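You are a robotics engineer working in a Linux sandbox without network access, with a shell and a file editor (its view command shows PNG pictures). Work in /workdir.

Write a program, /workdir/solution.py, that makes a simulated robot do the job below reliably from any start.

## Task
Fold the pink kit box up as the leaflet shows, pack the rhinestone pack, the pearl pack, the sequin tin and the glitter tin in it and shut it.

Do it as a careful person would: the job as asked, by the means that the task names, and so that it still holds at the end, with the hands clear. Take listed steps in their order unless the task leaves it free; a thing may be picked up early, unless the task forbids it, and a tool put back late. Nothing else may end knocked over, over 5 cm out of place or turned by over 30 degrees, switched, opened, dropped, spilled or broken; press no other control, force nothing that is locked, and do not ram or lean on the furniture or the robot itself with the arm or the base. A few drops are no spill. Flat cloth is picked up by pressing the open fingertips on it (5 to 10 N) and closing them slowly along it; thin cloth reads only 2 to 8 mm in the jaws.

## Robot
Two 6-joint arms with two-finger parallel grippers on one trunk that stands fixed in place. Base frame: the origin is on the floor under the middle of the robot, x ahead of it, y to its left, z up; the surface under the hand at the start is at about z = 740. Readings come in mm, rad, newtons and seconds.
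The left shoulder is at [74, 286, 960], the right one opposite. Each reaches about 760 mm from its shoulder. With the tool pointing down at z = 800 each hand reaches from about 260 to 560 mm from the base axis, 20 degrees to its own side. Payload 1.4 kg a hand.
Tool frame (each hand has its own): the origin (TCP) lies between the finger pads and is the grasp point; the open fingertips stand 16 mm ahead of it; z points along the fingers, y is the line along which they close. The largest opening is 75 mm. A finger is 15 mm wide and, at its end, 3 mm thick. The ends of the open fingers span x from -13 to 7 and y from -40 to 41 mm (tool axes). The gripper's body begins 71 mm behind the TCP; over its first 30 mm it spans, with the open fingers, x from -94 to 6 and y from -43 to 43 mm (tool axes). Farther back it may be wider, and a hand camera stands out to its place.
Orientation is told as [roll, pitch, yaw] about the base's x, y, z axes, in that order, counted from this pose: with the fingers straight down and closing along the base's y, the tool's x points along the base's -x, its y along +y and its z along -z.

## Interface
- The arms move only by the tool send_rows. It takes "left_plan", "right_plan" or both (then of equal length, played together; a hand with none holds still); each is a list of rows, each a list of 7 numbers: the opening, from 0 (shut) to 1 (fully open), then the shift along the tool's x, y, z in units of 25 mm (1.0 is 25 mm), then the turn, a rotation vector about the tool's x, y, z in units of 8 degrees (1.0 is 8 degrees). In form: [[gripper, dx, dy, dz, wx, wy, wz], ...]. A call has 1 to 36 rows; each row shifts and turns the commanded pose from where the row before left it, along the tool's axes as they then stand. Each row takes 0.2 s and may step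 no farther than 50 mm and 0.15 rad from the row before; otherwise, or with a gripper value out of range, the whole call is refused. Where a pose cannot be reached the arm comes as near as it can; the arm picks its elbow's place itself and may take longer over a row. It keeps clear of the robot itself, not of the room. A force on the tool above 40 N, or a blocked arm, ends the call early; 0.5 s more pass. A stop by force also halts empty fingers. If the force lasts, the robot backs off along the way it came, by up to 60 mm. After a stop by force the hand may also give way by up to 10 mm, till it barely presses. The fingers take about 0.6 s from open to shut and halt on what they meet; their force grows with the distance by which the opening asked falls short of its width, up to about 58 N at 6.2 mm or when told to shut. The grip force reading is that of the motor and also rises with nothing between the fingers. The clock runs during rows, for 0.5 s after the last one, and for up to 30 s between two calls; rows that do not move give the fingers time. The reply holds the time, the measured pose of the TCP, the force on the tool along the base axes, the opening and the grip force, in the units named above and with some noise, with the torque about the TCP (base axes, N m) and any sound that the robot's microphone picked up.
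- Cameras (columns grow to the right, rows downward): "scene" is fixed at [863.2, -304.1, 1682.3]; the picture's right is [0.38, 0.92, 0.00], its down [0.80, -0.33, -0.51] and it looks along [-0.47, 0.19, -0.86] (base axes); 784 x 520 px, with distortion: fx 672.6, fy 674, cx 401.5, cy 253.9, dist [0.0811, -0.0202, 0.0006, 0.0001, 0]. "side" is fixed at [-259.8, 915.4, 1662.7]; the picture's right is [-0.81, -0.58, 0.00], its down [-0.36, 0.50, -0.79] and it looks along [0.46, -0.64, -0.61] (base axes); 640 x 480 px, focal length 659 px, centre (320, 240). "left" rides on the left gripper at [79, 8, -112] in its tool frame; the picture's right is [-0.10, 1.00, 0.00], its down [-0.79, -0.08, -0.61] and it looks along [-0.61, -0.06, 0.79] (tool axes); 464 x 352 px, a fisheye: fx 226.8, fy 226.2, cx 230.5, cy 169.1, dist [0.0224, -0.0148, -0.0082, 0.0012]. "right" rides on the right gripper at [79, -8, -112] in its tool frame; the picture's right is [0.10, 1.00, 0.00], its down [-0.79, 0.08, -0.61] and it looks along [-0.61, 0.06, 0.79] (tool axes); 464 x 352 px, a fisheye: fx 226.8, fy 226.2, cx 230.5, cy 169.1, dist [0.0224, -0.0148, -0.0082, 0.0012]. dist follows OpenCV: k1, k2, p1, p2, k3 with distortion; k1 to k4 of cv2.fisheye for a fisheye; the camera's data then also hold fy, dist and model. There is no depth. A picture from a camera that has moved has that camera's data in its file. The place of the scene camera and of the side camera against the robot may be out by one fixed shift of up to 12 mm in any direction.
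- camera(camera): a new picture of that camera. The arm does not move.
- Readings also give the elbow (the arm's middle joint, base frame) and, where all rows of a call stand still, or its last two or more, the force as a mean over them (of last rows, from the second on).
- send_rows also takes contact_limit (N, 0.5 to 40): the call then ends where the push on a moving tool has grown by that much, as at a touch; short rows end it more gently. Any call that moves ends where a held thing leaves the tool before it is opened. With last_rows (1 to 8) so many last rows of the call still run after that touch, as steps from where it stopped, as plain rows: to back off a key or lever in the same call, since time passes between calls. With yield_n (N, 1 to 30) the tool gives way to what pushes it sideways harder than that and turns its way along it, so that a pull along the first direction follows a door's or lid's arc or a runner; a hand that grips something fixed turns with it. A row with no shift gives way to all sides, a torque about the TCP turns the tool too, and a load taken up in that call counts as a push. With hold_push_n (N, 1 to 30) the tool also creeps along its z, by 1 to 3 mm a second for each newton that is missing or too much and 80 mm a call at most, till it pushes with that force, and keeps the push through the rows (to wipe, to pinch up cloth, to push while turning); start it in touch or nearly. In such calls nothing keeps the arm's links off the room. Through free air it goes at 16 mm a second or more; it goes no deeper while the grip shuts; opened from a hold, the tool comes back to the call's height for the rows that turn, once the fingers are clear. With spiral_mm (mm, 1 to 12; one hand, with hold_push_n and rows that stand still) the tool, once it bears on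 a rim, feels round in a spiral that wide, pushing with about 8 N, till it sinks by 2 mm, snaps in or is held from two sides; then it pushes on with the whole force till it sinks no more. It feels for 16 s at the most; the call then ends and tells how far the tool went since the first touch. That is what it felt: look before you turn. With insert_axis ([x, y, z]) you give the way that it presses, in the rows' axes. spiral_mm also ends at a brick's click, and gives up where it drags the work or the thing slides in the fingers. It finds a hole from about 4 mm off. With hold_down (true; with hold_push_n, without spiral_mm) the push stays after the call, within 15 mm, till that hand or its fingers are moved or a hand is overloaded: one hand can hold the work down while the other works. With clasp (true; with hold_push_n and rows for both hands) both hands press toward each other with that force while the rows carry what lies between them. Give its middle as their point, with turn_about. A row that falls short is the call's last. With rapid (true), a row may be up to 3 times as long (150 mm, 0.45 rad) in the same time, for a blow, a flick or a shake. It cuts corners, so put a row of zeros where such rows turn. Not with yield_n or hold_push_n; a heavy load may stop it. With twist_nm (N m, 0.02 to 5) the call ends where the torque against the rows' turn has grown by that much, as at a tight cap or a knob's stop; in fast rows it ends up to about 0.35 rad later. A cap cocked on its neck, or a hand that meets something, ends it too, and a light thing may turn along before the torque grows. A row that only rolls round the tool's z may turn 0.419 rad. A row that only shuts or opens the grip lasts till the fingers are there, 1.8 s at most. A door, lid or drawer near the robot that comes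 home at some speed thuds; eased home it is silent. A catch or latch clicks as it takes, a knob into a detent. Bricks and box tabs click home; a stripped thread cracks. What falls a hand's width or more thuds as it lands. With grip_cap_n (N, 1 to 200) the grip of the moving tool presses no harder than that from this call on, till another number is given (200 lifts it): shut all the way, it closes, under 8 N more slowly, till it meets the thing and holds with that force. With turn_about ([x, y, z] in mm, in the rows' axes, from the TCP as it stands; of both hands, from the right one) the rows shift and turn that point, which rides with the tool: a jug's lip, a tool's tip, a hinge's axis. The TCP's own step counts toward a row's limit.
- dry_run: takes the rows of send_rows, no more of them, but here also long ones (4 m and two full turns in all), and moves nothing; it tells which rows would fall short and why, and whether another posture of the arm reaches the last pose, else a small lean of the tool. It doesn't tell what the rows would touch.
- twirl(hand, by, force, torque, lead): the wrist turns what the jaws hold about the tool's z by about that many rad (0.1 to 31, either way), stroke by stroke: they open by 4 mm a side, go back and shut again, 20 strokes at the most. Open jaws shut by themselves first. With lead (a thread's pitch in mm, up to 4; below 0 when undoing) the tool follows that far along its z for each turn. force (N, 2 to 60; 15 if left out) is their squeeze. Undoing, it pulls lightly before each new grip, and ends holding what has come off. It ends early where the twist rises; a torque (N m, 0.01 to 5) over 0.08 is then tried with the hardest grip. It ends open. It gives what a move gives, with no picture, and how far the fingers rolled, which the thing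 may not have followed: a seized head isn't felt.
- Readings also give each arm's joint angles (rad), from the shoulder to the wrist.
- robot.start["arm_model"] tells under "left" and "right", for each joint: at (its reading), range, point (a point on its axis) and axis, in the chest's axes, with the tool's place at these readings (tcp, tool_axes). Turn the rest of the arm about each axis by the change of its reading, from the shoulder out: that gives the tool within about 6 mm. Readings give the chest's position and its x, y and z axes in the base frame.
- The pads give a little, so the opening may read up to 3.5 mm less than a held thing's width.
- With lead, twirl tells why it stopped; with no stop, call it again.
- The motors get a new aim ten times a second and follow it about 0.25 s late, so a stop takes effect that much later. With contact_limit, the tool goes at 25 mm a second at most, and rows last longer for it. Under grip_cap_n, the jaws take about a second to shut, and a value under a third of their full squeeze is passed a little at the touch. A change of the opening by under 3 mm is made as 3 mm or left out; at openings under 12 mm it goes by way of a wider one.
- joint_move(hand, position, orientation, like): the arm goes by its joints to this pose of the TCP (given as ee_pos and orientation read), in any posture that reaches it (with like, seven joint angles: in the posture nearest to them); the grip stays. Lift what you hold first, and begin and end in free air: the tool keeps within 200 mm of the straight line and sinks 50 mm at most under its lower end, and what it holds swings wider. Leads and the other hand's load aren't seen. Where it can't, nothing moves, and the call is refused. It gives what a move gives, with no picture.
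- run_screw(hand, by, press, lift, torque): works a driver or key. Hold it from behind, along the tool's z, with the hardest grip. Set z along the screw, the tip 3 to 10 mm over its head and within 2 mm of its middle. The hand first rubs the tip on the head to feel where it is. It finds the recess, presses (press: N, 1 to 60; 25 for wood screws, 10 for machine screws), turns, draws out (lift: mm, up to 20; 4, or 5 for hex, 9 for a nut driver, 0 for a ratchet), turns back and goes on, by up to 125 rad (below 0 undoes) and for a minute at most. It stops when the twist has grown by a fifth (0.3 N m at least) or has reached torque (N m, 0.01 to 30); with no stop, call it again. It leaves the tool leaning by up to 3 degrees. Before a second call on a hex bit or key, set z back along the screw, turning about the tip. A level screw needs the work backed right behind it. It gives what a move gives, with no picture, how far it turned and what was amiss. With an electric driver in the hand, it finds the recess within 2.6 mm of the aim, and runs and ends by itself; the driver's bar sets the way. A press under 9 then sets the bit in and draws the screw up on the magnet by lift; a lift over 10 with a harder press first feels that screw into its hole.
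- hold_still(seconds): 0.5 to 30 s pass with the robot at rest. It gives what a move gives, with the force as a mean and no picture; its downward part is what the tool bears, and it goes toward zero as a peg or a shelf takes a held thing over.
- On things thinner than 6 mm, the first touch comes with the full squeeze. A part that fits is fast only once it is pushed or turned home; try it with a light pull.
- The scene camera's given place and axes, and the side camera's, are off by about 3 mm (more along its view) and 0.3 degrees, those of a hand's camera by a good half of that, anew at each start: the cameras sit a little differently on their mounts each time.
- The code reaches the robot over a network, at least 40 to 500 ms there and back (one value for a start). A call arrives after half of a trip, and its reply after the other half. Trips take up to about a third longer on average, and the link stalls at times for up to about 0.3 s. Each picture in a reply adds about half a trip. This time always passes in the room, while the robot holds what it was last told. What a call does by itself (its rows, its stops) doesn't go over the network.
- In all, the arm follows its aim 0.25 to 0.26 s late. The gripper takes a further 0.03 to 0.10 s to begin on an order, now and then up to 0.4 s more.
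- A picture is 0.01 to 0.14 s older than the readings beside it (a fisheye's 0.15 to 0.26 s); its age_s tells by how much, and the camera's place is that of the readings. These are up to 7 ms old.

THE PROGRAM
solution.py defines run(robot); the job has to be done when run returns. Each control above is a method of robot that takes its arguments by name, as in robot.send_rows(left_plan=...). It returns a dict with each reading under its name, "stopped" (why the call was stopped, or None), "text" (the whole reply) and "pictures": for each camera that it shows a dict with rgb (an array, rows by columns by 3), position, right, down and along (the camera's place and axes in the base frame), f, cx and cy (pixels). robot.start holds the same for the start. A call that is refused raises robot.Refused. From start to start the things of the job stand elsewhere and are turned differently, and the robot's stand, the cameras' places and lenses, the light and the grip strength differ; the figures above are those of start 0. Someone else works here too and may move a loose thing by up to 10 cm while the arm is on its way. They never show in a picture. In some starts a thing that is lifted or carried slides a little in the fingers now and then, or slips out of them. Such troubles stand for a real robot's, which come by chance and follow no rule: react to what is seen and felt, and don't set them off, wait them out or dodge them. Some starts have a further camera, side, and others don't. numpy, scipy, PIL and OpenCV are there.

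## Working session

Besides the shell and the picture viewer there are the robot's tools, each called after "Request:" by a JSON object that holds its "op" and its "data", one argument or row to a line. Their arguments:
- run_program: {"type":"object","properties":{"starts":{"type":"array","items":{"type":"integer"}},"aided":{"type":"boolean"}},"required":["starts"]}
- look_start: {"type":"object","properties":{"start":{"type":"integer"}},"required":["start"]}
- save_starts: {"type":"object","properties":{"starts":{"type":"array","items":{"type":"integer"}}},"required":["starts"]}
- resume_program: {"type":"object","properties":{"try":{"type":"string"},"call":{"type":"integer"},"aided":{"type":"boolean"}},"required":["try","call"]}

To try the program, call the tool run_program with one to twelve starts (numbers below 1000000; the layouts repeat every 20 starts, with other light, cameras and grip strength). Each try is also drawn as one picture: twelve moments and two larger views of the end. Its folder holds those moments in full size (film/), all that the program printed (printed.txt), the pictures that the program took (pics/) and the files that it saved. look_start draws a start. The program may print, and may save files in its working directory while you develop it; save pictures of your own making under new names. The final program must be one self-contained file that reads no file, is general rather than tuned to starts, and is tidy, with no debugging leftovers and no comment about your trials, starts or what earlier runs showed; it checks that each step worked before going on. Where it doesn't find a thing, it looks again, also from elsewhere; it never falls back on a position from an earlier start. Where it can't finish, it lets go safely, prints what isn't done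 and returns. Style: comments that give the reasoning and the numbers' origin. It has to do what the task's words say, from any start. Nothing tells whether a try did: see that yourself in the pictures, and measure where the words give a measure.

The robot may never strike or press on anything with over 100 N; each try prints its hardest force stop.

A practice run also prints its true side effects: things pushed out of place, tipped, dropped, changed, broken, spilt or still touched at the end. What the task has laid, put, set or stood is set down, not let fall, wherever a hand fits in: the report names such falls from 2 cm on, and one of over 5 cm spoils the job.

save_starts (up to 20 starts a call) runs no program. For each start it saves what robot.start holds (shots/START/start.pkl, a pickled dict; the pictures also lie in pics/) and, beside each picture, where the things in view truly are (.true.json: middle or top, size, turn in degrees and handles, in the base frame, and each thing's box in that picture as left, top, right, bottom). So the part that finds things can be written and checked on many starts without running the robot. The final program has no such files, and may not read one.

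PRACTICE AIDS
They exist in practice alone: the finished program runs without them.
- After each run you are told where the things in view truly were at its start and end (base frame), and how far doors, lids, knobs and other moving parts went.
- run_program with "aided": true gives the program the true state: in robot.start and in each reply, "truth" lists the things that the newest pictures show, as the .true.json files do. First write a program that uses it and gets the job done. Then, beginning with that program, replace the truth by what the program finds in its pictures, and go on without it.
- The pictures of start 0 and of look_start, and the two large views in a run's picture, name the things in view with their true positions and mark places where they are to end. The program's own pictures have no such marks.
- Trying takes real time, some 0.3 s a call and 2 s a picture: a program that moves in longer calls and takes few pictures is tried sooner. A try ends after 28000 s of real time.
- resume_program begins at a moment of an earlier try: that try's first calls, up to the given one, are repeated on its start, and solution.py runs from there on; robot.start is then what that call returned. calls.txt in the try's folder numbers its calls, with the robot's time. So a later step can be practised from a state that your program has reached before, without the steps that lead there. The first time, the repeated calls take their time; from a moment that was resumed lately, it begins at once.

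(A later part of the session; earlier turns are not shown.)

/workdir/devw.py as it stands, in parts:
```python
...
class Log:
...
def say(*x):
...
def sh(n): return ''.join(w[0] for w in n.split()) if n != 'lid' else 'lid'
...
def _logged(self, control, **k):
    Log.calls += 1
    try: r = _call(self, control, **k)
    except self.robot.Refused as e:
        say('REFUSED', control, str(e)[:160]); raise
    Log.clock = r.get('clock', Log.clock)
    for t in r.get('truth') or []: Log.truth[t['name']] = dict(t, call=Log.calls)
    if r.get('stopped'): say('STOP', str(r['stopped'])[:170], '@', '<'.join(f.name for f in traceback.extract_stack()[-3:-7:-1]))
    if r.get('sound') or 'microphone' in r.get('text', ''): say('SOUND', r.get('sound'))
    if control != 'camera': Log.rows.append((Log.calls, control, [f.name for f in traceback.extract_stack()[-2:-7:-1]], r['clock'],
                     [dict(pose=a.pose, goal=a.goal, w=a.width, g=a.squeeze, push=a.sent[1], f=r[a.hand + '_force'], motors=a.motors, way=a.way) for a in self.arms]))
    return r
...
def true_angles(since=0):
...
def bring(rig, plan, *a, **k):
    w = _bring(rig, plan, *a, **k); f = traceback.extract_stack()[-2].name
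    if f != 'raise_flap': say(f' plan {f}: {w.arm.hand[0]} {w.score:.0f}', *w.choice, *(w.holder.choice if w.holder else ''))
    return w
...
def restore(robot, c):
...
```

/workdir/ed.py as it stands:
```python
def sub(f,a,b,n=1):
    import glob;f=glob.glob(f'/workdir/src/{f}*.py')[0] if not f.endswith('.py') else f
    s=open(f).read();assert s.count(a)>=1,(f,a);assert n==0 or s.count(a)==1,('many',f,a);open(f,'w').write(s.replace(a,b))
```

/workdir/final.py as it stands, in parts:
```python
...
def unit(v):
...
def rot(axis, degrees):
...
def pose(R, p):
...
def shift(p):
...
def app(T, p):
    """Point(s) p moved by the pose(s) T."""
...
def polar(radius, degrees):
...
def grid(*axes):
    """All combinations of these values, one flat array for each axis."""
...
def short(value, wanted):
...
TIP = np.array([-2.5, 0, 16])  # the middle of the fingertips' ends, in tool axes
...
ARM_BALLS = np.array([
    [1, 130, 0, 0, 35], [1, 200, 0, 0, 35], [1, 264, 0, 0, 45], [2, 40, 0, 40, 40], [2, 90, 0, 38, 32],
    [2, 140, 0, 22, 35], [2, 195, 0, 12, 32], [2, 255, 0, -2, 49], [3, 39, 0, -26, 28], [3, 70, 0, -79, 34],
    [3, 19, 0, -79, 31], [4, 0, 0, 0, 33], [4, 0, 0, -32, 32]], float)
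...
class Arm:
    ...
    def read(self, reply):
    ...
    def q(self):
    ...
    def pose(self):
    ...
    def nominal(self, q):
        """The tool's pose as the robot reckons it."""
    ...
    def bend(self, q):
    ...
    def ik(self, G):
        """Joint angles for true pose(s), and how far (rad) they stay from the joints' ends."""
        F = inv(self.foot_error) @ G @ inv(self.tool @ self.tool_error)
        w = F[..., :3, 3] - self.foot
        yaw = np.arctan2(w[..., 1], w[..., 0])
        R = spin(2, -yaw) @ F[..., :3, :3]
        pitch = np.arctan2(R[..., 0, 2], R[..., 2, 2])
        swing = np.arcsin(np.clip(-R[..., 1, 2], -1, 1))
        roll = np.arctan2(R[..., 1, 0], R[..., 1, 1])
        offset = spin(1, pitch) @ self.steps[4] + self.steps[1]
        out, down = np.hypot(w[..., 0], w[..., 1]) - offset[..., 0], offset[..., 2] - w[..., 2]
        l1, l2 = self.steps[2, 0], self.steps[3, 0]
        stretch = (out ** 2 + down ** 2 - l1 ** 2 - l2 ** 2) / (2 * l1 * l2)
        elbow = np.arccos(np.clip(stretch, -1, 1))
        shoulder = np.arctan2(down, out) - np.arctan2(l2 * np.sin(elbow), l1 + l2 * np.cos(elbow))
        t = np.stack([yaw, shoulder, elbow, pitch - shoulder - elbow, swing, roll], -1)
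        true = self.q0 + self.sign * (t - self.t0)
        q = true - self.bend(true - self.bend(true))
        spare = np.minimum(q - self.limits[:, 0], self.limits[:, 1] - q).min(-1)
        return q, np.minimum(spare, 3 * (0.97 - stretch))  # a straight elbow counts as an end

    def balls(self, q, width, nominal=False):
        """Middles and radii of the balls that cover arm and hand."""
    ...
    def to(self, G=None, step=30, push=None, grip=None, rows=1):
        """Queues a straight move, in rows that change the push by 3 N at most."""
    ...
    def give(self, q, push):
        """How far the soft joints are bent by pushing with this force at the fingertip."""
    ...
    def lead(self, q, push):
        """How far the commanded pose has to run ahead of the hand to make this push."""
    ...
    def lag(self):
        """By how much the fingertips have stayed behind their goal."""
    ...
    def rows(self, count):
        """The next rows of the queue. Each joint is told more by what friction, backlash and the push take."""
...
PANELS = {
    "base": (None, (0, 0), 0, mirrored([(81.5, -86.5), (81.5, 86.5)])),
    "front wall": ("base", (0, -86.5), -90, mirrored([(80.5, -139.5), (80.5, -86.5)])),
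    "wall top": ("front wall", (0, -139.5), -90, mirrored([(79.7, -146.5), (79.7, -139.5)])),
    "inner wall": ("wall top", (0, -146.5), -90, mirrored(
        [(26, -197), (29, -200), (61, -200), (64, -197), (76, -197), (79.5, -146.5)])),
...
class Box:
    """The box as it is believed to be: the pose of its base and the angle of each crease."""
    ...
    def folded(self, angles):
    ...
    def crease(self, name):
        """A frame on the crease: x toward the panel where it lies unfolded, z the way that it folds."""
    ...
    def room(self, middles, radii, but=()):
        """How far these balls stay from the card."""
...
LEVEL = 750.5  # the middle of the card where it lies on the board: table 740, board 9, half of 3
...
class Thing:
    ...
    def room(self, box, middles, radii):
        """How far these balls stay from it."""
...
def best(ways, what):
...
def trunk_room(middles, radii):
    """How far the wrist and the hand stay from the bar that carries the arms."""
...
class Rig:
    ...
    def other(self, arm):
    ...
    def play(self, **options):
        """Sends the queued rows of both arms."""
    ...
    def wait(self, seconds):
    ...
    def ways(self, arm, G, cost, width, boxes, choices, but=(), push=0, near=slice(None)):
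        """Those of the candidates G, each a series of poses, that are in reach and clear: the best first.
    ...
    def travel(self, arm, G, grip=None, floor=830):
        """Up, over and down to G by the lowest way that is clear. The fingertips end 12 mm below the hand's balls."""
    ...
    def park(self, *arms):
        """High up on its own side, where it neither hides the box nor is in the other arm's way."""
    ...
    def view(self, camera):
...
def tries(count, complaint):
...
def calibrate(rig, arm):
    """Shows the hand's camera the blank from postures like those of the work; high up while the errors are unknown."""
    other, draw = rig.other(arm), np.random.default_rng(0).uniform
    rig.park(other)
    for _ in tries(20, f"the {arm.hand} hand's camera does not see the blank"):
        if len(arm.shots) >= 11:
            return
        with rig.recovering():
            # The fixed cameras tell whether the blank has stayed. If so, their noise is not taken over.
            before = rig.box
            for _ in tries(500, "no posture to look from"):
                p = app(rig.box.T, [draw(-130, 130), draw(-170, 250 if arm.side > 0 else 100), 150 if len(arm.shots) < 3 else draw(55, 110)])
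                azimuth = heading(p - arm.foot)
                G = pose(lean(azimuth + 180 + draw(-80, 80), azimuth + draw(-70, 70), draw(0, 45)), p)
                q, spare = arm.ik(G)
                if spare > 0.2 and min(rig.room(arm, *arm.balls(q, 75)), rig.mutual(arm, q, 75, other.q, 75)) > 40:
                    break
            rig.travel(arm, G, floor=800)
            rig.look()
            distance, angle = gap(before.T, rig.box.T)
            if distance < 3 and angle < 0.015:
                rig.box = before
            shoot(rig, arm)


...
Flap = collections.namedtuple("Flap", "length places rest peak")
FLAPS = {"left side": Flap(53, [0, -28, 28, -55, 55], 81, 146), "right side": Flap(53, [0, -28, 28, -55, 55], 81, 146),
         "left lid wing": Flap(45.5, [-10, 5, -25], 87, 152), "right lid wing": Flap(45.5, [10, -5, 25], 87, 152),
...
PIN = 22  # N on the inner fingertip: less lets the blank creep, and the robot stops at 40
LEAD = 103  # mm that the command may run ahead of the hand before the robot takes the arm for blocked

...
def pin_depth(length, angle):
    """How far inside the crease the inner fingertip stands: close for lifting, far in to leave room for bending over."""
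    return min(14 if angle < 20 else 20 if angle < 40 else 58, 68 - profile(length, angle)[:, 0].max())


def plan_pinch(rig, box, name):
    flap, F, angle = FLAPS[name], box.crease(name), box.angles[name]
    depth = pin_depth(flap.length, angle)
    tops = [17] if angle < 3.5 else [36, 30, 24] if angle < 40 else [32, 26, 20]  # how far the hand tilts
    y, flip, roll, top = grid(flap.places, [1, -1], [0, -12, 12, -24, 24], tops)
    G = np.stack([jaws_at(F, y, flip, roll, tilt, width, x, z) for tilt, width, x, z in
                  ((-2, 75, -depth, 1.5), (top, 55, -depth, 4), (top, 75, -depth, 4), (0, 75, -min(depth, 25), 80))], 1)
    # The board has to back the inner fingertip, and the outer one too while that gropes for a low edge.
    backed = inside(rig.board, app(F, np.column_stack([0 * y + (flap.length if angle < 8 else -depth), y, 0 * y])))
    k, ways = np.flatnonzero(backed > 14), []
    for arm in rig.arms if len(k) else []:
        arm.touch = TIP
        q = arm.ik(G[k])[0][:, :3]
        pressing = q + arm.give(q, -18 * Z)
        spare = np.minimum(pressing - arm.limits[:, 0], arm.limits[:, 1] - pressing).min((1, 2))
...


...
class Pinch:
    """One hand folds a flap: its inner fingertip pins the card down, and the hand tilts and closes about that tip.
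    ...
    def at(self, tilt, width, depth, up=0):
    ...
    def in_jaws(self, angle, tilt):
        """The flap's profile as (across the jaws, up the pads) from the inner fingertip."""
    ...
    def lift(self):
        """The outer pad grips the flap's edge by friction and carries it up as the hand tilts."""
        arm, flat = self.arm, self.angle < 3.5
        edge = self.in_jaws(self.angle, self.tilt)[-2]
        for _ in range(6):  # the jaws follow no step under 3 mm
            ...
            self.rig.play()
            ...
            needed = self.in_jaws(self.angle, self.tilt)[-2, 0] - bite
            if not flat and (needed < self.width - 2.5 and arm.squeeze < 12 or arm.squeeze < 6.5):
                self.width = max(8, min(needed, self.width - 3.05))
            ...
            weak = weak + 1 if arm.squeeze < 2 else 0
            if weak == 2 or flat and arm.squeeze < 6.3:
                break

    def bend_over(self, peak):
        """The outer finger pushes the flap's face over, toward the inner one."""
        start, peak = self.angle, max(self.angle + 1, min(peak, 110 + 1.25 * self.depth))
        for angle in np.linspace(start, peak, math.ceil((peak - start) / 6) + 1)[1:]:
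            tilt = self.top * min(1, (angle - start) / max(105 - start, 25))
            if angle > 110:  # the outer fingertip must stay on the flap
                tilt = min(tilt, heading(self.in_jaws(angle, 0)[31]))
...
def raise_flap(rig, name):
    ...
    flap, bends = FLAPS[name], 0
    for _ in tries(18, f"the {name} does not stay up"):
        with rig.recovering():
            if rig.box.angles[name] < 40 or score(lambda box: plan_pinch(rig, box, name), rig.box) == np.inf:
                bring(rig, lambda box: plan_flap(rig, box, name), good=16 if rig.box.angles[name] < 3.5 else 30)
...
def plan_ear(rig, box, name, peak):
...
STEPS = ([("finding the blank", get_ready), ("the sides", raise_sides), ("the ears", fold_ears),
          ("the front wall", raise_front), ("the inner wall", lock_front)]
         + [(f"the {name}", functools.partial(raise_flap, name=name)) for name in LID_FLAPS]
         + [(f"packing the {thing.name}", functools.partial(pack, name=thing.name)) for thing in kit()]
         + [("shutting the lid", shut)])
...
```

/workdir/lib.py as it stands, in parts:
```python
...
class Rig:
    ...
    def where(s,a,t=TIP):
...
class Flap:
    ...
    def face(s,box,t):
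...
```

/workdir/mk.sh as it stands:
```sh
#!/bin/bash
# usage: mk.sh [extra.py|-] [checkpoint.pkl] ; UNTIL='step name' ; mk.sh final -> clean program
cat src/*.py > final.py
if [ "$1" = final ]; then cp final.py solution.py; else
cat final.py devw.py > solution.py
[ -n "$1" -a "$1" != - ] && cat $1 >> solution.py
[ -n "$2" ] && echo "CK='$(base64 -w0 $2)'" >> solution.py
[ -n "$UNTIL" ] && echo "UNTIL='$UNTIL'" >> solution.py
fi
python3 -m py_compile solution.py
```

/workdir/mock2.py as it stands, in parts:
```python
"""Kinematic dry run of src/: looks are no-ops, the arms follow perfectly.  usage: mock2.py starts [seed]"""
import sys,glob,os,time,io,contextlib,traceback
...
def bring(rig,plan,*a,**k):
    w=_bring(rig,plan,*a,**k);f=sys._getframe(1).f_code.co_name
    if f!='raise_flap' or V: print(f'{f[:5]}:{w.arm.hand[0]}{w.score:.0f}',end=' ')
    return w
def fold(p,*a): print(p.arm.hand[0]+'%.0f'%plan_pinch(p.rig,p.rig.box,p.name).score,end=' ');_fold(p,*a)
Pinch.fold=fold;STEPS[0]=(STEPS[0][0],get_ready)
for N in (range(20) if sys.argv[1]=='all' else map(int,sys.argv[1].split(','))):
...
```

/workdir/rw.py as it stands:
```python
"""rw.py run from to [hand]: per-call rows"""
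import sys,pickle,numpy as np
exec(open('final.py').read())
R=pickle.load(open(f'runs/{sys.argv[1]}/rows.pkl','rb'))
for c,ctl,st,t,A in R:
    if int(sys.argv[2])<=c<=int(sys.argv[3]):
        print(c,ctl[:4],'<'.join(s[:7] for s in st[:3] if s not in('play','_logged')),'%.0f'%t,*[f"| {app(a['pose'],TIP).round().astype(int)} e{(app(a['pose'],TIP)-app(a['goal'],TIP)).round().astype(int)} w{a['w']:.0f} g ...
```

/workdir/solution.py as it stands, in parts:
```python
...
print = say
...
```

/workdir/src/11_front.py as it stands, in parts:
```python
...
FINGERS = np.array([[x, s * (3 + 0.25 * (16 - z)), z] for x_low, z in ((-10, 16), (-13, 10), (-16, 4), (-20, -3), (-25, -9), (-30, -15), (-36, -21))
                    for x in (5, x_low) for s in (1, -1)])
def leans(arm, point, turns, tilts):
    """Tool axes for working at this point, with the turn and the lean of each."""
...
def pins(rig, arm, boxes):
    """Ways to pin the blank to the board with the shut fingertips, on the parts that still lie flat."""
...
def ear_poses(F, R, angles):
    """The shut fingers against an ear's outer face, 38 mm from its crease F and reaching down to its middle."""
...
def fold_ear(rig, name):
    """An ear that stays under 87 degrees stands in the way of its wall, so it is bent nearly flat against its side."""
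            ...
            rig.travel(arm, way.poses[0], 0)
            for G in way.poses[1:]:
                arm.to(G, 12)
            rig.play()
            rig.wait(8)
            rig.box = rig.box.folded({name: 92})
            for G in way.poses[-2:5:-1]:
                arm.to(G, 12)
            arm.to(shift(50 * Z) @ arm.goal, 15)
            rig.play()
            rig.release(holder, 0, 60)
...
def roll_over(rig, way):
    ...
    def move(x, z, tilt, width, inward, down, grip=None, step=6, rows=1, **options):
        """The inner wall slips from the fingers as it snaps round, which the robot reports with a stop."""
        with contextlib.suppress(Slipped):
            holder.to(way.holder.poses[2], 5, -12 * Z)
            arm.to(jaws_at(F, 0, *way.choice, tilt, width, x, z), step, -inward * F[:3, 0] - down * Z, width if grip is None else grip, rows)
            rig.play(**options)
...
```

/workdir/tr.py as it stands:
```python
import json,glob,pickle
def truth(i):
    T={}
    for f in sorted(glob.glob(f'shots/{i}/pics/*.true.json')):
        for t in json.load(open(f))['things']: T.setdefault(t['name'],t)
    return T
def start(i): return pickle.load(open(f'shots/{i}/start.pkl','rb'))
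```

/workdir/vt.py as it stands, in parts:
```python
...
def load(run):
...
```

```bash
cd /workdir && grep -n "def holders\|def hold(" -A14 dev*.py | cut -c1-280 | head -40; python3 rw.py 047_start0 522 528
```

```text
dev2.py:11:def holders(D,a,pts,pcost,boxes,panel='base'):
dev2.py-12-    T=boxes[0].frames()[panel];az=heading(app(T,[*pts[0],0])-a.foot)
dev2.py-13-    xh,tw,by,k=grid(np.arange(-90,91,30),np.arange(-90,91,30),[0,12,24,36,48],np.arange(len(pts)));m=(by>0)|(tw==0);xh,tw,by,k=xh[m],tw[m],by[m],k[m]
dev2.py-14-    R=lean(az+180+xh,az+tw,by);P=app(T,np.c_[np.array(pts),np.full(len(pts),1.5)])[k]
dev2.py-15-    corners=np.array([[x,y,16] for x in(-10,5) for y in(-3,3)]);c=corners@np.swapaxes(R,1,2);wt=np.exp(-(c[...,2]-c[...,2].min(1,keepdims=True))*2);low=(c*wt[...,None]).sum(1)/wt.sum(1)[:,None]
dev2.py-16-    G=np.stack([pose(R,P-low+Z*z) for z in(60,0)],1);i,q,sc=rate(D,a,G,np.array(pcost)[k]+by*.15+(by/20)**2+abs(xh)*.01,0,boxes)
dev2.py-17-    return G[i],q,sc,np.c_[np.array(pts)[k],xh,tw,by][i]
dev2.py-18-def pair(D,opts):
dev2.py-19-    """opts: per arm (pusher G,q,score,info,width, holder G,q,score,info)."""
dev2.py-20-    best=None
dev2.py-21-    for a,(G,q,sc,info,w),(HG,hq,hsc,hinfo) in opts:
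dev2.py-22-        o=D.other(a);hq=hq[:400,-1]
dev2.py-23-        for i in range(min(len(sc),14)):
dev2.py-24-            if not len(hq) or best and sc[i]+hsc[0]>best[0]: break
dev2.py-25-            c=np.min([D.mutual(o,hq,0,qq,w) for qq in q[i]],0);tot=sc[i]+hsc[:400]+np.maximum(0,30-c)*.4+np.maximum(0,10-c)*10;j=np.argmin(tot)
--
dev3.py:88:def hold(D,o,HG,N=16):
dev3.py-89-    D.travel(o,HG[0],0);o.touch=TIP
dev3.py-90-    if getattr(o,'lost',0): resync(D,o);o.lost=False
dev3.py-91-    o.to(shift(8*Z)@HG[1],15).to(HG[1],4,-3*Z).to(push=-N*Z);D.play()
dev3.py-92-def unhold(D,o): o.to(push=0*Z).to(shift(70*Z)@o.goal,15);D.play()
dev3.py-93-def ear_poses(box,name,R,angles,r=38):
dev3.py-94-    C=box.crease(name);h=C[:3,1]*np.sign(C[2,1]);p=(FINGERS-TIP)@np.swapaxes(R,1,2);low=p@h<25;G=[]
dev3.py-95-    for t in np.radians(angles):
dev3.py-96-        e=C[:3,0]*math.cos(t)+C[:3,2]*math.sin(t);n=C[:3,2]*math.cos(t)-C[:3,0]*math.sin(t)
dev3.py-97-        tip=C[:3,3]+e*(r-((p@e)*low).sum(1)/low.sum(1))[:,None]-n*(1.5+np.where(low,p@n,-99).max(1))[:,None]
dev3.py-98-        G.append(pose(R,tip-R@TIP))
dev3.py-99-    return np.stack(G,1)
dev3.py-100-def fold_ear(D,name,peak=138):
dev3.py-101-    box=D.box;th0=box.angles[name];sv=-1 if 'front' in name else 1;opts=[];angles=np.r_[np.linspace(th0-16,peak,12)]
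dev3.py-102-    pts=[(0,-sv*v) for v in(175,115,60)]+[(u,sv*-175) for u in(-55,55)]+[(u,-175) for u in(-55,55)];pc=[0,0,3,1,1,4,4]
522 send travel<park 921 | [308 426 916] e[ 3 -4  1] w75 g0 F[ 0 -1 -1] | [ 304 -370  914] e[-1  1  0] w0 g44 F[ 2 -1  1]
523 send travel<fold_ea 925 | [308 426 916] e[ 3 -4  1] w75 g0 F[ 0  0 -1] | [356 -58 810] e[-1  0 -2] w0 g44 F[-2 -3  1]
524 send fold_ea<fold_ea 928 | [308 427 917] e[ 3 -4  2] w75 g0 F[-1  0 -1] | [353 -59 749] e[-4 -1 -3] w0 g44 F[ 2  1 20]
525 send travel<fold_ea 934 | [254 234 818] e[ 3 -3  0] w0 g44 F[1 0 1] | [354 -59 749] e[-4 -1 -3] w0 g44 F[ 1  2 19]
526 send fold_ea<fold_ea 938 | [280 183 777] e[-15  15  -3] w0 g44 F[1 1 0] | [354 -60 748] e[-4 -2 -4] w0 g44 F[ 1  1 18]
527 hold wait<fold_ea<fold_ea 946 | [281 178 777] e[-15  10  -3] w0 g45 F[ 0  0 -1] | [354 -60 749] e[-4 -2 -3] w0 g44 F[ 1  1 18]
528 send fold_ea<fold_ea 949 | [304 227 830] e[ 2 -4  0] w0 g44 F[ 0  0 -2] | [354 -60 749] e[-3 -1 -3] w0 g44 F[ 1  0 19]
```

```bash
cd /workdir && cat > x1.py <<'E'
def peek(rig, *what):
    rig.view('scene'); t = Log.truth['pink kit box']; ta = true_angles(Log.calls)
    say(*what, t['centre'], t['yaw'], t['tilt'], ' '.join(f'{sh(n)}{a:.0f}' for n, a in ta.items() if abs(a) > 2), *[a.lag().round() for a in rig.arms])
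def EXTRA(rig):
    name = 'left back ear'; way = plan_ear(rig, rig.box, name, 162); arm, holder = way.arm, way.holder.arm
    rig.park(arm); rig.travel(holder, way.holder.poses[0], 0)
    holder.to(way.holder.poses[1], 15).to(way.holder.poses[2], 4, -3 * Z).to(push=-16 * Z); rig.play()
    rig.travel(arm, way.poses[0], 0)
    for i, G in enumerate(way.poses[1:]):
        arm.to(G, 12); rig.play()
        if i in (3, 5, 7, 11): rig.view(arm.hand)
        peek(rig, i)
E
./mk.sh x1.py runs/047_start0/ck_507.pkl
```

```text
(no output)
```

Request:
{"op": "resume_program", "data": {
  "try": "047_start0",
  "call": 507,
  "aided": true
}}

```text
start 0: the program ran to its end; ended at 895 s after 36 calls; force stops 0; side effects: kit box inner is still touched; kit box left side is still touched; picture: runs/048_start0/film.png
truly, at the start (base frame, mm): pink kit box middle [410.0, 119.0, 750.0], turned 3.0 degrees; rhinestone pack middle [325.0, -286.0, 758.0], turned 16.0 degrees; pink kit box inside top [410.0, 121.0, 752.0], turned 3.0 degrees; pearl pack middle [462.0, -312.0, 758.0], turned 48.0 degrees; sequin tin middle [332.0, -145.0, 758.0], turned 22.0 degrees; glitter tin middle [333.0, -395.0, 755.0], turned -139.0 degrees; pink kit box left front ear middle [308.0, 1.0, 750.0], turned to -0.0 degrees (shut 90.0, open 0.0); pink kit box left side middle [302.0, 113.0, 750.0], turned to -0.0 degrees (shut 90.0, open 0.0); teal project board middle [375.0, 58.0, 744.0], turned -89.0 degrees; pink kit box front wall middle [416.0, 6.0, 750.0], turned to -0.0 degrees (shut 90.0, open 0.0); pink kit box wall top middle [418.0, -24.0, 750.0], turned to 0.0 degrees (shut 90.0, open 0.0); pink kit box inner wall middle [419.0, -53.0, 750.0],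 turned to 0.0 degrees (shut 90.0, open 0.0); pink kit box left back ear middle [297.0, 226.0, 750.0], turned to 0.0 degrees (shut 90.0, open 0.0); pink kit box back wall middle [404.0, 232.0, 750.0], turned to -0.0 degrees (shut 90.0, open 0.0); pink kit box right front ear middle [524.0, 12.0, 750.0], turned to -0.0 degrees (shut 90.0, open 0.0); pink kit box right side middle [518.0, 125.0, 750.0], turned to 0.0 degrees (shut 90.0, open 0.0)
truly, at the end (base frame, mm): pink kit box middle [366.0, 114.0, 753.0], turned 0.0 degrees; rhinestone pack middle [325.0, -286.0, 758.0], turned 16.0 degrees; pink kit box inside top [366.0, 116.0, 754.0], turned 0.0 degrees; pearl pack middle [462.0, -312.0, 758.0], turned 48.0 degrees; sequin tin middle [332.0, -145.0, 758.0], turned 22.0 degrees; glitter tin middle [333.0, -395.0, 755.0], turned -139.0 degrees; pink kit box inner wall middle [367.0, -58.0, 750.0], turned to 0.2 degrees (shut 90.0, open 0.0); pink kit box left back ear middle [302.0, 224.0, 778.0], turned to 19.1 degrees (shut 90.0, open 0.0); pink kit box wall top middle [367.0, -29.0, 750.0], turned to -0.2 degrees (shut 90.0, open 0.0); pink kit box front wall middle [367.0, 1.0, 750.0], turned to 1.4 degrees (shut 90.0, open 0.0); pink kit box left side middle [293.0, 113.0, 778.0], turned to 107.3 degrees (shut 90.0, open 0.0); pink kit box back wall middle [366.0, 227.0, 753.0], turned to -4.8 degrees (shut 90.0, open 0.0); pink kit box left front ear middle [293.0, 1.0, 775.0], turned to -0.9 degrees (shut 90.0, open 0.0); pink kit box right front ear middle [451.0, 1.0, 776.0], turned to 0.2 degrees (shut 90.0, open 0.0); teal project board middle [375.0, 58.0, 744.0], turned -89.0 degrees; pink kit box left lid wing middle [268.0, 338.0, 751.0],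 turned to 0.0 degrees (shut 90.0, open 0.0)
truly, parts that move: pink kit box left front ear turns from 90 (shut) to 0 (open) degrees: -0 at the start, -10.5 to -0 on the way, -0.9 at the end; pink kit box left side turns from 90 (shut) to 0 (open) degrees: -0 at the start, -0 to 139.7 on the way, 107.3 at the end; pink kit box front wall turns from 90 (shut) to 0 (open) degrees: -0 at the start, -0 to 1.8 on the way, 1.4 at the end; pink kit box wall top turns from 90 (shut) to 0 (open) degrees: 0 at the start, -0.2 to 0 on the way, -0.2 at the end; pink kit box inner wall turns from 90 (shut) to 0 (open) degrees: 0 at the start, 0 to 0.3 on the way, 0.2 at the end; pink kit box left back ear turns from 90 (shut) to 0 (open) degrees: 0 at the start, -10.4 to 28.4 on the way, 19.1 at the end; pink kit box back wall turns from 90 (shut) to 0 (open) degrees: -0 at the start, -6.6 to 0.3 on the way, -4.8 at the end; pink kit box right front ear turns from 90 (shut) to 0 (open) degrees: -0 at the start, -11.4 to 0.2 on the way, 0.2 at the end
```

```bash
cd /workdir; cat runs/048_start0/log.txt; cat > pv.py <<'E'
"""pv.py run pattern[,pattern..] scale cols : montage of pics -> v/a.png"""
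import sys,glob,cv2,numpy as np
fs=[f for p in sys.argv[2].split(',') for f in sorted(glob.glob(f'runs/{sys.argv[1]}/pics/{p}.png'))];s=float(sys.argv[3]);n=int(sys.argv[4]);ims=[]
for f in fs:
    im=cv2.imread(f)
    if len(sys.argv)>5 and 'scene' in f: x,y,w,h=map(int,sys.argv[5].split(','));im=im[y:y+h,x:x+w]
    im=cv2.resize(im,(int(464*s),int(352*s)),interpolation=cv2.INTER_AREA if im.shape[1]>464*s else cv2.INTER_CUBIC);cv2.putText(im,f.split('/')[-1][:-4],(4,14),0,.5,(0,255,255),1);ims.append(im)
ims+=[ims[0]*0]*(-len(ims)%n);cv2.imwrite('v/a.png',np.vstack([np.hstack(ims[i:i+n]) for i in range(0,len(ims),n)]))
E
ls runs/048_start0/pics | grep left.png | tail -5; python3 pv.py 048_start0 '5[0-9][0-9]_left' 1 4
```

```text
[513 880s] 0 [366.0, 115.0, 750.0] 0.0 0 ls82 [ 1. -2. -2.] [-4. -1. -3.]
[515 881s] 1 [366.0, 115.0, 750.0] 0.0 0 ls82 [ 2. -2. -2.] [-4. -1. -3.]
[517 882s] 2 [366.0, 115.0, 750.0] 0.0 0 ls86 lbe9 [-2. -0. -2.] [-4. -1. -3.]
[521 884s] 3 [366.0, 115.0, 751.0] 0.0 0 ls89 lbe15 [-6.  1. -3.] [-4. -1. -3.]
[523 885s] 4 [366.0, 115.0, 751.0] 0.0 0 ls91 lbe21 [-7.  1. -4.] [-4. -2. -4.]
[527 887s] 5 [366.0, 115.0, 752.0] 0.0 1 ls95 lbe27 [-7.  3. -2.] [-4. -2. -4.]
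[529 888s] 6 [366.0, 115.0, 753.0] 0.0 1 bw-2 ls98 lbe28 [-13.  10.  -3.] [-4. -2. -4.]
[533 890s] 7 [366.0, 114.0, 753.0] 0.0 2 bw-4 ls101 lbe28 [-18.  18.  -3.] [-4. -1. -3.]
[535 891s] 8 [366.0, 114.0, 753.0] 0.0 2 bw-6 ls104 lbe26 [-21.  23.  -3.] [-4. -2. -3.]
[537 892s] 9 [366.0, 114.0, 753.0] 0.0 2 bw-7 ls108 lbe24 [-20.  26.  -4.] [-4. -2. -3.]
[539 893s] 10 [366.0, 114.0, 753.0] 0.0 2 bw-7 ls108 lbe23 [-20.  28.  -3.] [-4. -2. -3.]
[543 895s] 11 [366.0, 114.0, 753.0] 0.0 1 bw-5 ls107 lbe19 [-17.  24.  -2.] [-4. -2. -3.]
574_left.png
580_left.png
586_left.png
596_left.png
```

View /workdir/v/a.png

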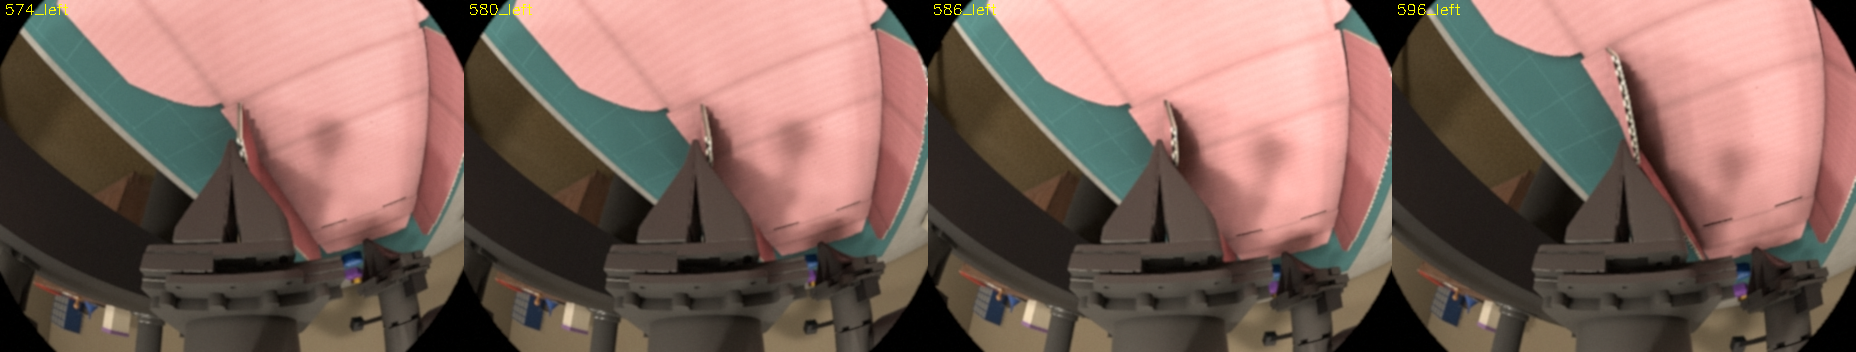

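```bash
cd /workdir && cat > t4.py <<'E'
import sys,pickle;exec(open('final.py').read());exec(open('devw.py').read())
np.set_printoptions(suppress=True,linewidth=150)
rig=restore(None,pickle.load(open('runs/047_start10/ck_135.pkl','rb')));a=rig.right
for c,ctl,st,t,A in pickle.load(open('runs/047_start10/rows.pkl','rb')):
    if 459<=c<=464:
        d=A[1];print(c,d['motors'].round(2),a.ik(d['goal'])[0].round(2),a.nominal(d['motors'])[:3,3].round(),d['pose'][:3,2].round(2),round(rig.room(a,*a.balls(d['motors'],40))),round(trunk_room(*a.balls(d['motors'],40,True))))
print(a.limits.T.round(2))
rig.box=Box(pose(rot(Z,-1),[383,58,750.5]),{'left side':48});p=Pinch(rig,'left side');print(p.arm.hand,p.y,p.flip,p.roll,p.top,p.depth,plan_pinch(rig,rig.box,'left side').score)
for t,w in((0,70),(15,50),(32,30),(32,15)):
    G=p.at(t,w,p.depth);q=a.ik(G)[0];a.touch=p.inner_tip;qq=q+a.give(q,-22*Z);print(q.round(2),qq.round(2),a.lead(q,-22*Z).round())
E
python3 t4.py
```

```text
459 [ 1.07  0.62  1.51  0.82  1.62 -0.47] [ 1.07  0.61  1.52  0.82  1.62 -0.47] [286.  53. 853.] [ 0.  0. -1.] 92 81
460 [ 0.86  1.17  0.9   1.24  1.23 -0.71] [ 0.84  1.21  0.83  1.3   1.22 -0.78] [324.  46. 768.] [-0.5   0.01 -0.87] 23 137
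461 [ 0.86  1.17  0.9   1.24  1.23 -0.72] [ 0.86  1.17  0.9   1.24  1.23 -0.71] [325.  46. 768.] [-0.5   0.01 -0.87] 23 137
462 [ 0.86  1.17  0.89  1.24  1.23 -0.72] [ 0.86  1.17  0.9   1.24  1.23 -0.71] [324.  48. 769.] [-0.5   0.02 -0.87] 24 136
463 [ 0.83  1.19  0.73  1.2   1.23 -0.74] [ 0.83  1.2   0.72  1.39  1.24 -0.73] [368.  80. 787.] [-0.38  0.14 -0.91] 41 173
464 [-0.27 -0.18  2.13  0.85  1.6  -0.07] [-0.27 -0.18  2.13  0.85  1.61 -0.07] [ 310. -376.  943.] [ 0.17 -0.02 -0.98] 72 154
[[-2.58 -1.54  0.03 -1.54  0.03 -2.06]
 [ 3.02  2.06  3.05  1.54  3.11  2.06]]
right 55 1 0 32 31.421360624764418 2.302512778516406
[ 1.06  0.75  1.62  0.59  1.62 -0.47] [ 1.06  0.85  1.67  0.55  1.5  -0.47] 64.0
[ 0.95  0.89  1.34  0.87  1.41 -0.6 ] [ 0.95  1.    1.39  0.75  1.37 -0.63] 56.0
[ 0.85  1.18  0.87  1.29  1.21 -0.77] [ 0.85  1.29  0.91  1.06  1.25 -0.82] 71.0
[ 0.84  1.22  0.82  1.31  1.22 -0.78] [ 0.84  1.32  0.86  1.08  1.25 -0.83] 72.0
```

```bash
cd /workdir && cat > t4.py <<'E'
import sys,pickle,glob;exec(open('final.py').read());exec(open('devw.py').read())
np.set_printoptions(suppress=True,linewidth=150)
rig=restore(None,pickle.load(open('runs/047_start10/ck_135.pkl','rb')));a=rig.right
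def selfd(a,q,w):
    m,r=a.balls(q,w,True);D=np.linalg.norm(m[:8,None]-m[None,11:],axis=2)-r[:8,None]-r[11:];D[7,:2]=99;i,j=np.unravel_index(D.argmin(),D.shape);return round(D.min()),int(i),int(j)-2
Q=[]
for f in glob.glob('runs/047_*/rows.pkl'):
  for c,ctl,st,t,A in pickle.load(open(f,'rb')):
    if 'start10' in f and 459<=c<=464: print(c,selfd(a,A[1]['motors'],40))
    for arm,d in zip(rig.arms,A):
        if d['motors'][3]>1.1: Q.append((arm.hand[0],*d['motors'][3:].round(1).tolist(),selfd(arm,d['motors'],40)))
print(sorted(set(Q),key=lambda x:x[-1])[:22])
print(ARM_BALLS.astype(int).tolist()); print(a.steps.round(), a.tool.round(2))
E
python3 t4.py; ls runs/047_start10/pics | tail -22 | tr '\n' ' '
```

```text
459 (48, 7, 0)
460 (42, 6, -2)
461 (42, 6, -2)
462 (42, 6, -2)
463 (44, 6, -2)
464 (48, 7, 0)
[('r', 1.4, 1.6, 0.5, (35, 6, -2)), ('l', 1.3, 1.1, -1.2, (38, 6, -2)), ('l', 1.3, 1.5, -1.2, (39, 6, -2)), ('l', 1.3, 1.2, -1.1, (40, 6, -2)), ('l', 1.3, 1.2, -1.2, (40, 6, -2)), ('l', 1.3, 1.6, -1.1, (40, 6, -2)), ('r', 1.3, 1.6, 0.6, (40, 6, -2)), ('l', 1.3, 1.4, 1.5, (41, 6, -2)), ('l', 1.3, 1.2, -1.0, (41, 6, -2)), ('l', 1.3, 1.3, -1.1, (41, 6, -2)), ('l', 1.3, 1.4, -1.2, (41, 6, -2)), ('l', 1.3, 1.0, -1.3, (41, 6, -2)), ('r', 1.2, 1.2, -0.7, (42, 6, -2)), ('r', 1.2, 1.6, 0.1, (42, 6, -2)), ('l', 1.2, 1.4, 1.5, (42, 6, -2)), ('r', 1.2, 1.6, 0.2, (42, 6, -2)), ('l', 1.2, 1.0, -1.0, (42, 6, -2)), ('l', 1.2, 1.8, -1.1, (42, 6, -2)), ('l', 1.2, 1.3, -1.2, (42, 6, -2)), ('r', 1.2, 2.1, -0.9, (43, 6, -2)), ('r', 1.2, 1.3, 0.7, (43, 6, -2)), ('l', 1.2, 1.8, -1.1, (43, 6, -2))]
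[[1, 130, 0, 0, 35], [1, 200, 0, 0, 35], [1, 264, 0, 0, 45], [2, 40, 0, 40, 40], [2, 90, 0, 38, 32], [2, 140, 0, 22, 35], [2, 195, 0, 12, 32], [2, 255, 0, -2, 49], [3, 39, 0, -26, 28], [3, 70, 0, -79, 34], [3, 19, 0, -79, 31], [4, 0, 0, 0, 33], [4, 0, 0, -32, 32]]
[[  60. -300.    0.]
 [  20.    0.  960.]
 [ 264.    0.    0.]
 [ 252.    0.    0.]
 [  -0.    0.  -74.]
 [   0.    0.    0.]] [[  -1.     -0.      0.    -44.04]
 [   0.      1.      0.      0.02]
 [  -0.      0.     -1.   -166.22]
 [   0.      0.      0.      1.  ]]
469_side.json 469_side.png 485_left.json 485_left.png 488_left.json 488_left.png 489_scene.json 489_scene.png 490_side.json 490_side.png 500_left.json 500_left.png 503_left.json 503_left.png 504_scene.json 504_scene.png 505_side.json 505_side.png 511_scene.json 511_scene.png 512_side.json 512_side.png 
```

```bash
cd /workdir && cat > t4.py <<'E'
import sys,pickle,glob;exec(open('final.py').read());exec(open('devw.py').read())
np.set_printoptions(suppress=True,linewidth=150)
rig=restore(None,pickle.load(open('runs/047_start10/ck_135.pkl','rb')));a=rig.right
for q in ([0.86,1.17,0.9,1.24,1.23,-0.71],[0.83,1.19,0.73,1.2,1.23,-0.74]):
    q=np.array(q);m,r=a.balls(q,40);print(np.c_[m,r].round().astype(int)[:20].tolist())
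print(rig.board.round(1))
E
python3 t4.py; sed -n '455,466p' runs/047_start10/calls.txt
```

```text
[[186, -204, 1001, 35], [228, -156, 1028, 35], [267, -111, 1053, 45], [299, -74, 1080, 40], [331, -38, 1064, 32], [360, -6, 1035, 35], [393, 32, 1011, 32], [429, 72, 981, 49], [446, 91, 945, 28], [453, 98, 884, 34], [421, 62, 903, 31], [410, 50, 914, 33], [395, 50, 886, 32], [381, 48, 864, 32], [379, -78, 874, 14], [384, -49, 879, 8], [388, -19, 883, 8], [349, 86, 857, 17], [347, 52, 858, 17], [346, 18, 859, 17]]
[[190, -206, 998, 35], [234, -159, 1024, 35], [274, -115, 1048, 45], [305, -82, 1082, 40], [338, -46, 1074, 32], [371, -11, 1052, 35], [407, 28, 1035, 32], [447, 70, 1013, 49], [468, 92, 983, 28], [483, 108, 925, 34], [449, 71, 934, 31], [437, 58, 942, 33], [424, 62, 913, 32], [414, 64, 889, 32], [412, -62, 880, 14], [416, -34, 889, 8], [419, -5, 899, 8], [382, 102, 884, 17], [381, 68, 880, 17], [380, 35, 875, 17]]
[[  1.    0.    0.  377.1]
 [ -0.    1.    0.   59.4]
 [  0.    0.    1.  750.5]
 [  0.    0.    0.    1. ]]
455 733.6 s camera
456 733.7 s camera
457 733.8 s camera
458 739.6 s send_rows
459 744.6 s send_rows
460 751.2 s send_rows
461 752.0 s joint_move
462 752.8 s joint_move
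463 754.8 s send_rows
464 760.5 s send_rows
465 765.5 s send_rows
466 766.6 s hold_still
```

View /workdir/start0/pics/000_side.png

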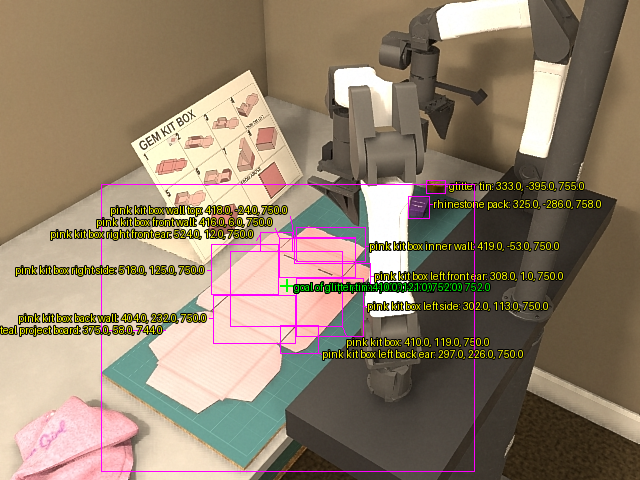

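```bash
cd /workdir && cat > t4.py <<'E'
import sys,pickle,glob;exec(open('final.py').read());exec(open('devw.py').read())
np.set_printoptions(suppress=True,linewidth=150)
for f in sorted(glob.glob('runs/047_*')):
    rig=restore(None,pickle.load(open(sorted(glob.glob(f+'/ck_*'))[0],'rb')));R=pickle.load(open(f+'/rows.pkl','rb'))
    for i,a in enumerate(rig.arms):
        q=np.array([r[4][i]['motors'] for r in R]);t=q+a.bend(q);print(f[-7:],a.hand[0],'bend at q0',a.bend(a.q0).round(2),'q0',a.q0[3].round(2),'max read/true',q[:,3].max().round(2),t[:,3].max().round(2),a.errors[27:30].round(3))
    if 'start10' in f: q=np.array([0.86,1.17,0.9,1.24,1.23,-0.71]);print(a.bend(q).round(2))
E
python3 t4.py
```

```text
_start0 l bend at q0 [-0.01  0.02  0.01 -0.   -0.03  0.02] q0 1.31 max read/true 1.33 1.32 [-0.002 -0.022  0.002]
_start0 r bend at q0 [ 0.    0.02 -0.01  0.02 -0.01  0.09] q0 1.24 max read/true 1.24 1.26 [-0.005 -0.013  0.   ]
_start1 l bend at q0 [-0.01  0.01 -0.   -0.04 -0.03  0.07] q0 1.29 max read/true 1.26 1.21 [-0.    -0.008  0.001]
_start1 r bend at q0 [-0.    0.01  0.01  0.02 -0.   -0.02] q0 1.29 max read/true 1.29 1.31 [-0.004 -0.016 -0.   ]
start10 l bend at q0 [ 0.    0.01 -0.    0.03  0.01 -0.05] q0 1.33 max read/true 1.28 1.31 [-0.004 -0.02  -0.001]
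start10 r bend at q0 [-0.01 -0.01  0.02  0.18 -0.05 -0.03] q0 1.23 max read/true 1.24 1.42 [-0.006 -0.007 -0.001]
[-0.01  0.    0.02  0.18 -0.05 -0.03]
_start3 l bend at q0 [ 0.   -0.01  0.01 -0.05  0.03 -0.07] q0 1.27 max read/true 1.32 1.27 [-0.002 -0.001 -0.001]
_start3 r bend at q0 [0.01 0.   0.   0.01 0.03 0.05] q0 1.41 max read/true 1.41 1.42 [ 0.001 -0.007  0.002]
```

```bash
cd /workdir && python3 - <<'E'
from ed import sub
sub('02','''        return q, np.minimum(spare, 3 * (0.97 - stretch))  # a straight elbow counts as an end
''','''        # A straight elbow counts as an end, and so does a wrist that is truly bent back by 79 degrees: it may jam there.
        return q, np.min([spare, 3 * (0.97 - stretch), 2.6 * (1.38 - true[..., 3])], 0)
''')
sub('10','''    return min(14 if angle < 20 else 20 if angle < 40 else 58,''','''    return min(14 if angle < 20 else 20 if angle < STEEP else 58,''')
sub('10','''[36, 30, 24] if angle < 40 else''','''[36, 30, 24] if angle < STEEP else''')
sub('10','''LEAD = 103 ''','''STEEP = 34  # from this angle on, a flap's edge slides up a pad that closes on it (friction 0.6)
LEAD = 103 ''')
sub('10','''Flap(53, [0, -28, 28, -55, 55], 81, 146), "right side": Flap(53, [0, -28, 28, -55, 55], 81, 146)''','''Flap(53, [0, -28, 28, -55, 55], 80, 146), "right side": Flap(53, [0, -28, 28, -55, 55], 80, 146)''')
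sub('10','''        arm, flat = self.arm, self.angle < 3.5
''','''        arm, start = self.arm, self.angle
''')
sub('10','''            if not flat and (needed''','''            if start > 3.5 and (needed''')
sub('10','''            if weak == 2 or flat and arm.squeeze < 6.3:
                break
''','''            if weak == 2 and start < 20 or start <= 3.5 and arm.squeeze < 6.3:
                break
        while start >= 20 and self.in_jaws(self.angle, self.tilt)[-2, 0] > self.width + 3:  # the edge has slid up the pad
            self.angle += 1
''')
sub('10','''        start, peak = self.angle, max(self.angle + 1, min(peak, 110 + 1.25 * self.depth))
''','''        start, first_tilt, peak = self.angle, self.tilt, max(self.angle + 1, min(peak, 110 + 1.25 * self.depth))
''')
sub('10','''            tilt = self.top * min(1, (angle - start) / max(105 - start, 25))
''','''            tilt = np.interp(angle, [start, max(105, start + 25)], [first_tilt, self.top])
''')
sub('10','''        with contextlib.suppress(Slipped):
            self.lift() if start < 40 else self.bend_over(peak)
''','''        with contextlib.suppress(Stopped):  # the way out is the same, and the next look tells what was gained
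            if start < STEEP:
                self.lift()
            if start >= STEEP or start >= 20 and arm.squeeze < 5.5:
                self.bend_over(peak)
''')
sub('10','''            if rig.box.angles[name] < 40 or score''','''            if rig.box.angles[name] < STEEP or score''')
sub('10','tries(18,','tries(20,')
s=open('src/11_front.py').read();i=s.index('def ear_poses');j=s.index('def fold_ear(')
s=s[:i]+'''def ear_poses(F, R, follow, angles):
    """The shut fingers against an ear's outer face, 44 mm from its crease F, leaned by follow to point at that face.

    Also how far the fingers overhang their tips. Pushed high up, the side would give way inward and jam the ear on the floor."""
    poses, overhang = [], 0
    for angle in angles:
        along, across = (F[:3, ::2] @ polar(1, angle + more) for more in (0, 90))
        axes = rot(np.cross(across, Z), follow) @ R
        outline = (FINGERS - TIP) @ np.swapaxes(axes, 1, 2)
        tip = F[:3, 3] + 44 * along
        tip = tip + Z * (LEVEL + 11 - tip[2] - outline[..., 2].min(1, keepdims=True))
        low = outline[..., 2] < 45  # the part that is below the ear's upper edge
        ahead = np.where(low, (tip[:, None] + outline - F[:3, 3]) @ across, -99).max(1)
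        poses.append(pose(axes, tip - np.outer(ahead + 1.5, unit(across * [1, 1, 0])) - axes @ TIP))
        ahead = outline @ unit(across * [1, 1, 0])
        overhang += max(0, math.cos(math.radians(angle))) * short(ahead[:, :4].max(1), ahead[:, -4:].max(1) + 5)
    return np.stack(poses, 1), overhang / 4


def plan_ear(rig, box, name, peak):
    F, pairs = box.crease(name), []
    for arm in rig.arms:
        R, turn, by = leans(arm, F[:3, 3], np.arange(-105, 106, 21), [0, 12, 24, 36])
        i, follow = grid(np.arange(len(R)), [0, 11, 22])
        G, overhang = ear_poses(F, R[i], follow, np.linspace(box.angles[name] - 16, peak, 12))
        G = np.concatenate([shift(58 * Z) @ G[:, :1], G], 1)
        cost = 1.5 * overhang + 0.2 * by[i] + 0.01 * abs(turn[i]) + 500 * short(arm.ik(shift(62 * Z) @ G[:, 6])[1], 0.08)
        if pushers := rig.ways(arm, G, cost, 0, [box, box.folded({PANELS[name][0]: 90})], [overhang, follow], but=[name]):
            pairs += rig.pairs(pushers, pins(rig, rig.other(arm), [box, box.folded({name: 90})]))
    return best(pairs, f"fold the {name}")


'''+s[j:]
open('src/11_front.py','w').write(s)
sub('11','''            for G in way.poses[1:]:
                arm.to(G, 12)
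            rig.play()
            rig.wait(8)
            rig.box = rig.box.folded({name: 92})
            for G in way.poses[-2:5:-1]:
                arm.to(G, 12)
            arm.to(shift(50 * Z) @ arm.goal, 15)
''','''            arm.to(way.poses[1], 12).to()
            for G, before, force in zip(way.poses[2:], way.poses[1:], np.linspace(1.6, 0.4, 11)):  # what the crease takes
                arm.to(G, 6, force * unit((app(G, TIP) - app(before, TIP)) * [1, 1, 0]))
            rig.play()
            rig.wait(8)
            rig.box = rig.box.folded({name: 92})
            for G in way.poses[-2:5:-1]:
                arm.to(G, 12, 0 * Z)
            arm.to(shift(62 * Z) @ arm.goal, 15)
''')
sub('devw.py',"    if r.get('sound')","""    if control == 'send_rows' and not r.get('stopped') and max(np.linalg.norm(a.lag()) * (not a.queue) for a in self.arms) > 20:
        say('LAG', *[a.lag().round() for a in self.arms], '<'.join(f.name for f in traceback.extract_stack()[-3:-6:-1]), r['text'][:200] if 'reach' in r['text'] else '')
    if r.get('sound')""")
sub('devw.py',"*w.choice, *(w.holder.choice","*np.round(w.choice), *(w.holder.choice")
sub('mock2.py',"print(f'{f[:5]}:{w.arm.hand[0]}{w.score:.0f}',end=' ')","print(f'{f[:5]}:{w.arm.hand[0]}{w.score:.0f}'+(f'/{w.choice[0]:.0f}' if 'ear' in f else ''),end=' ')")
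sub('mock2.py',"Pinch.fold=fold;","Pinch.fold=fold;STEPS=STEPS[:int(os.environ.get('U',99))];")
E
(U=3 python3 mock2.py 0,1,2,4,13 2>&1 | tail -12 & U=3 python3 mock2.py 3,7,10,12,16 2>&1 | tail -12; wait)
```

```text
0 [544s 61p cpu 38] l0 l1 l2 l1 drag(389,103,0) l1 l13 l13 l4 l0 | fold_:l16/3 fold_:l22/13 fold_:r9/2 fold_:r20/7 
1 [526s 57p cpu 41] l0 l3 l3 l0 drag(404,220,-1) l4 l15 l13 l3 | fold_:l7/1 fold_:l17/8 fold_:r9/1 fold_:l23/10 CLOSE 5 fold_ear
2 [532s 61p cpu 37] l0 l5 l5 l2 drag(390,96,0) l1 l13 l13 l4 l1 | fold_:l15/3 fold_:l9/3 fold_:r9/2 fold_:r11/2 
4 [508s 57p cpu 49] l0 l0 l0 l0 l3 l4 l3 l1 | drag(395,77,19) fold_:l24/11 fold_:l4/1 fold_:r4/0 fold_:l26/10 
13 [615s 74p cpu 69] l0 l10 l10 l10 l10 l7 drag(452,117,9) l18 drag(437,132,9) l35 l35 l8 l4 | fold_:l8/5 fold_:l14/3 fold_:r4/0 fold_:l39/22 
3 [581s 72p cpu 104] l0 l3 l0 l0 drag(388,209,0) l0 l0 l0 l0 | fold_:l13/1 drag(343,208,0) fold_:l22/13 drag(388,209,0) fold_:r9/3 drag(358,208,0) fold_:r21/9 
7 [559s 67p cpu 117] l0 l5 l0 l0 drag(369,101,0) l6 l8 l6 l1 | drag(399,86,0) fold_:l11/5 drag(384,101,0) fold_:l24/11 fold_:r9/2 fold_:r30/12 
10 [479s 52p cpu 40] l1 l2 l3 l1 l2 l21 l15 l1 | fold_:l13/8 fold_:l19/8 fold_:r9/2 fold_:r17/8 
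12 [603s 77p cpu 120] l0 l3 l0 l0 drag(356,156,0) l11 l11 l9 l4 | drag(386,156,0) fold_:l18/9 drag(356,141,0) fold_:l24/13 drag(386,156,0) fold_:r9/3 drag(356,141,0) fold_:r23/10 
16 [500s 57p cpu 63] l0 l5 l5 l4 drag(410,145,10) l1 l8 l8 l0 | fold_:l15/4 fold_:l9/3 fold_:r4/0 fold_:l28/14 
```

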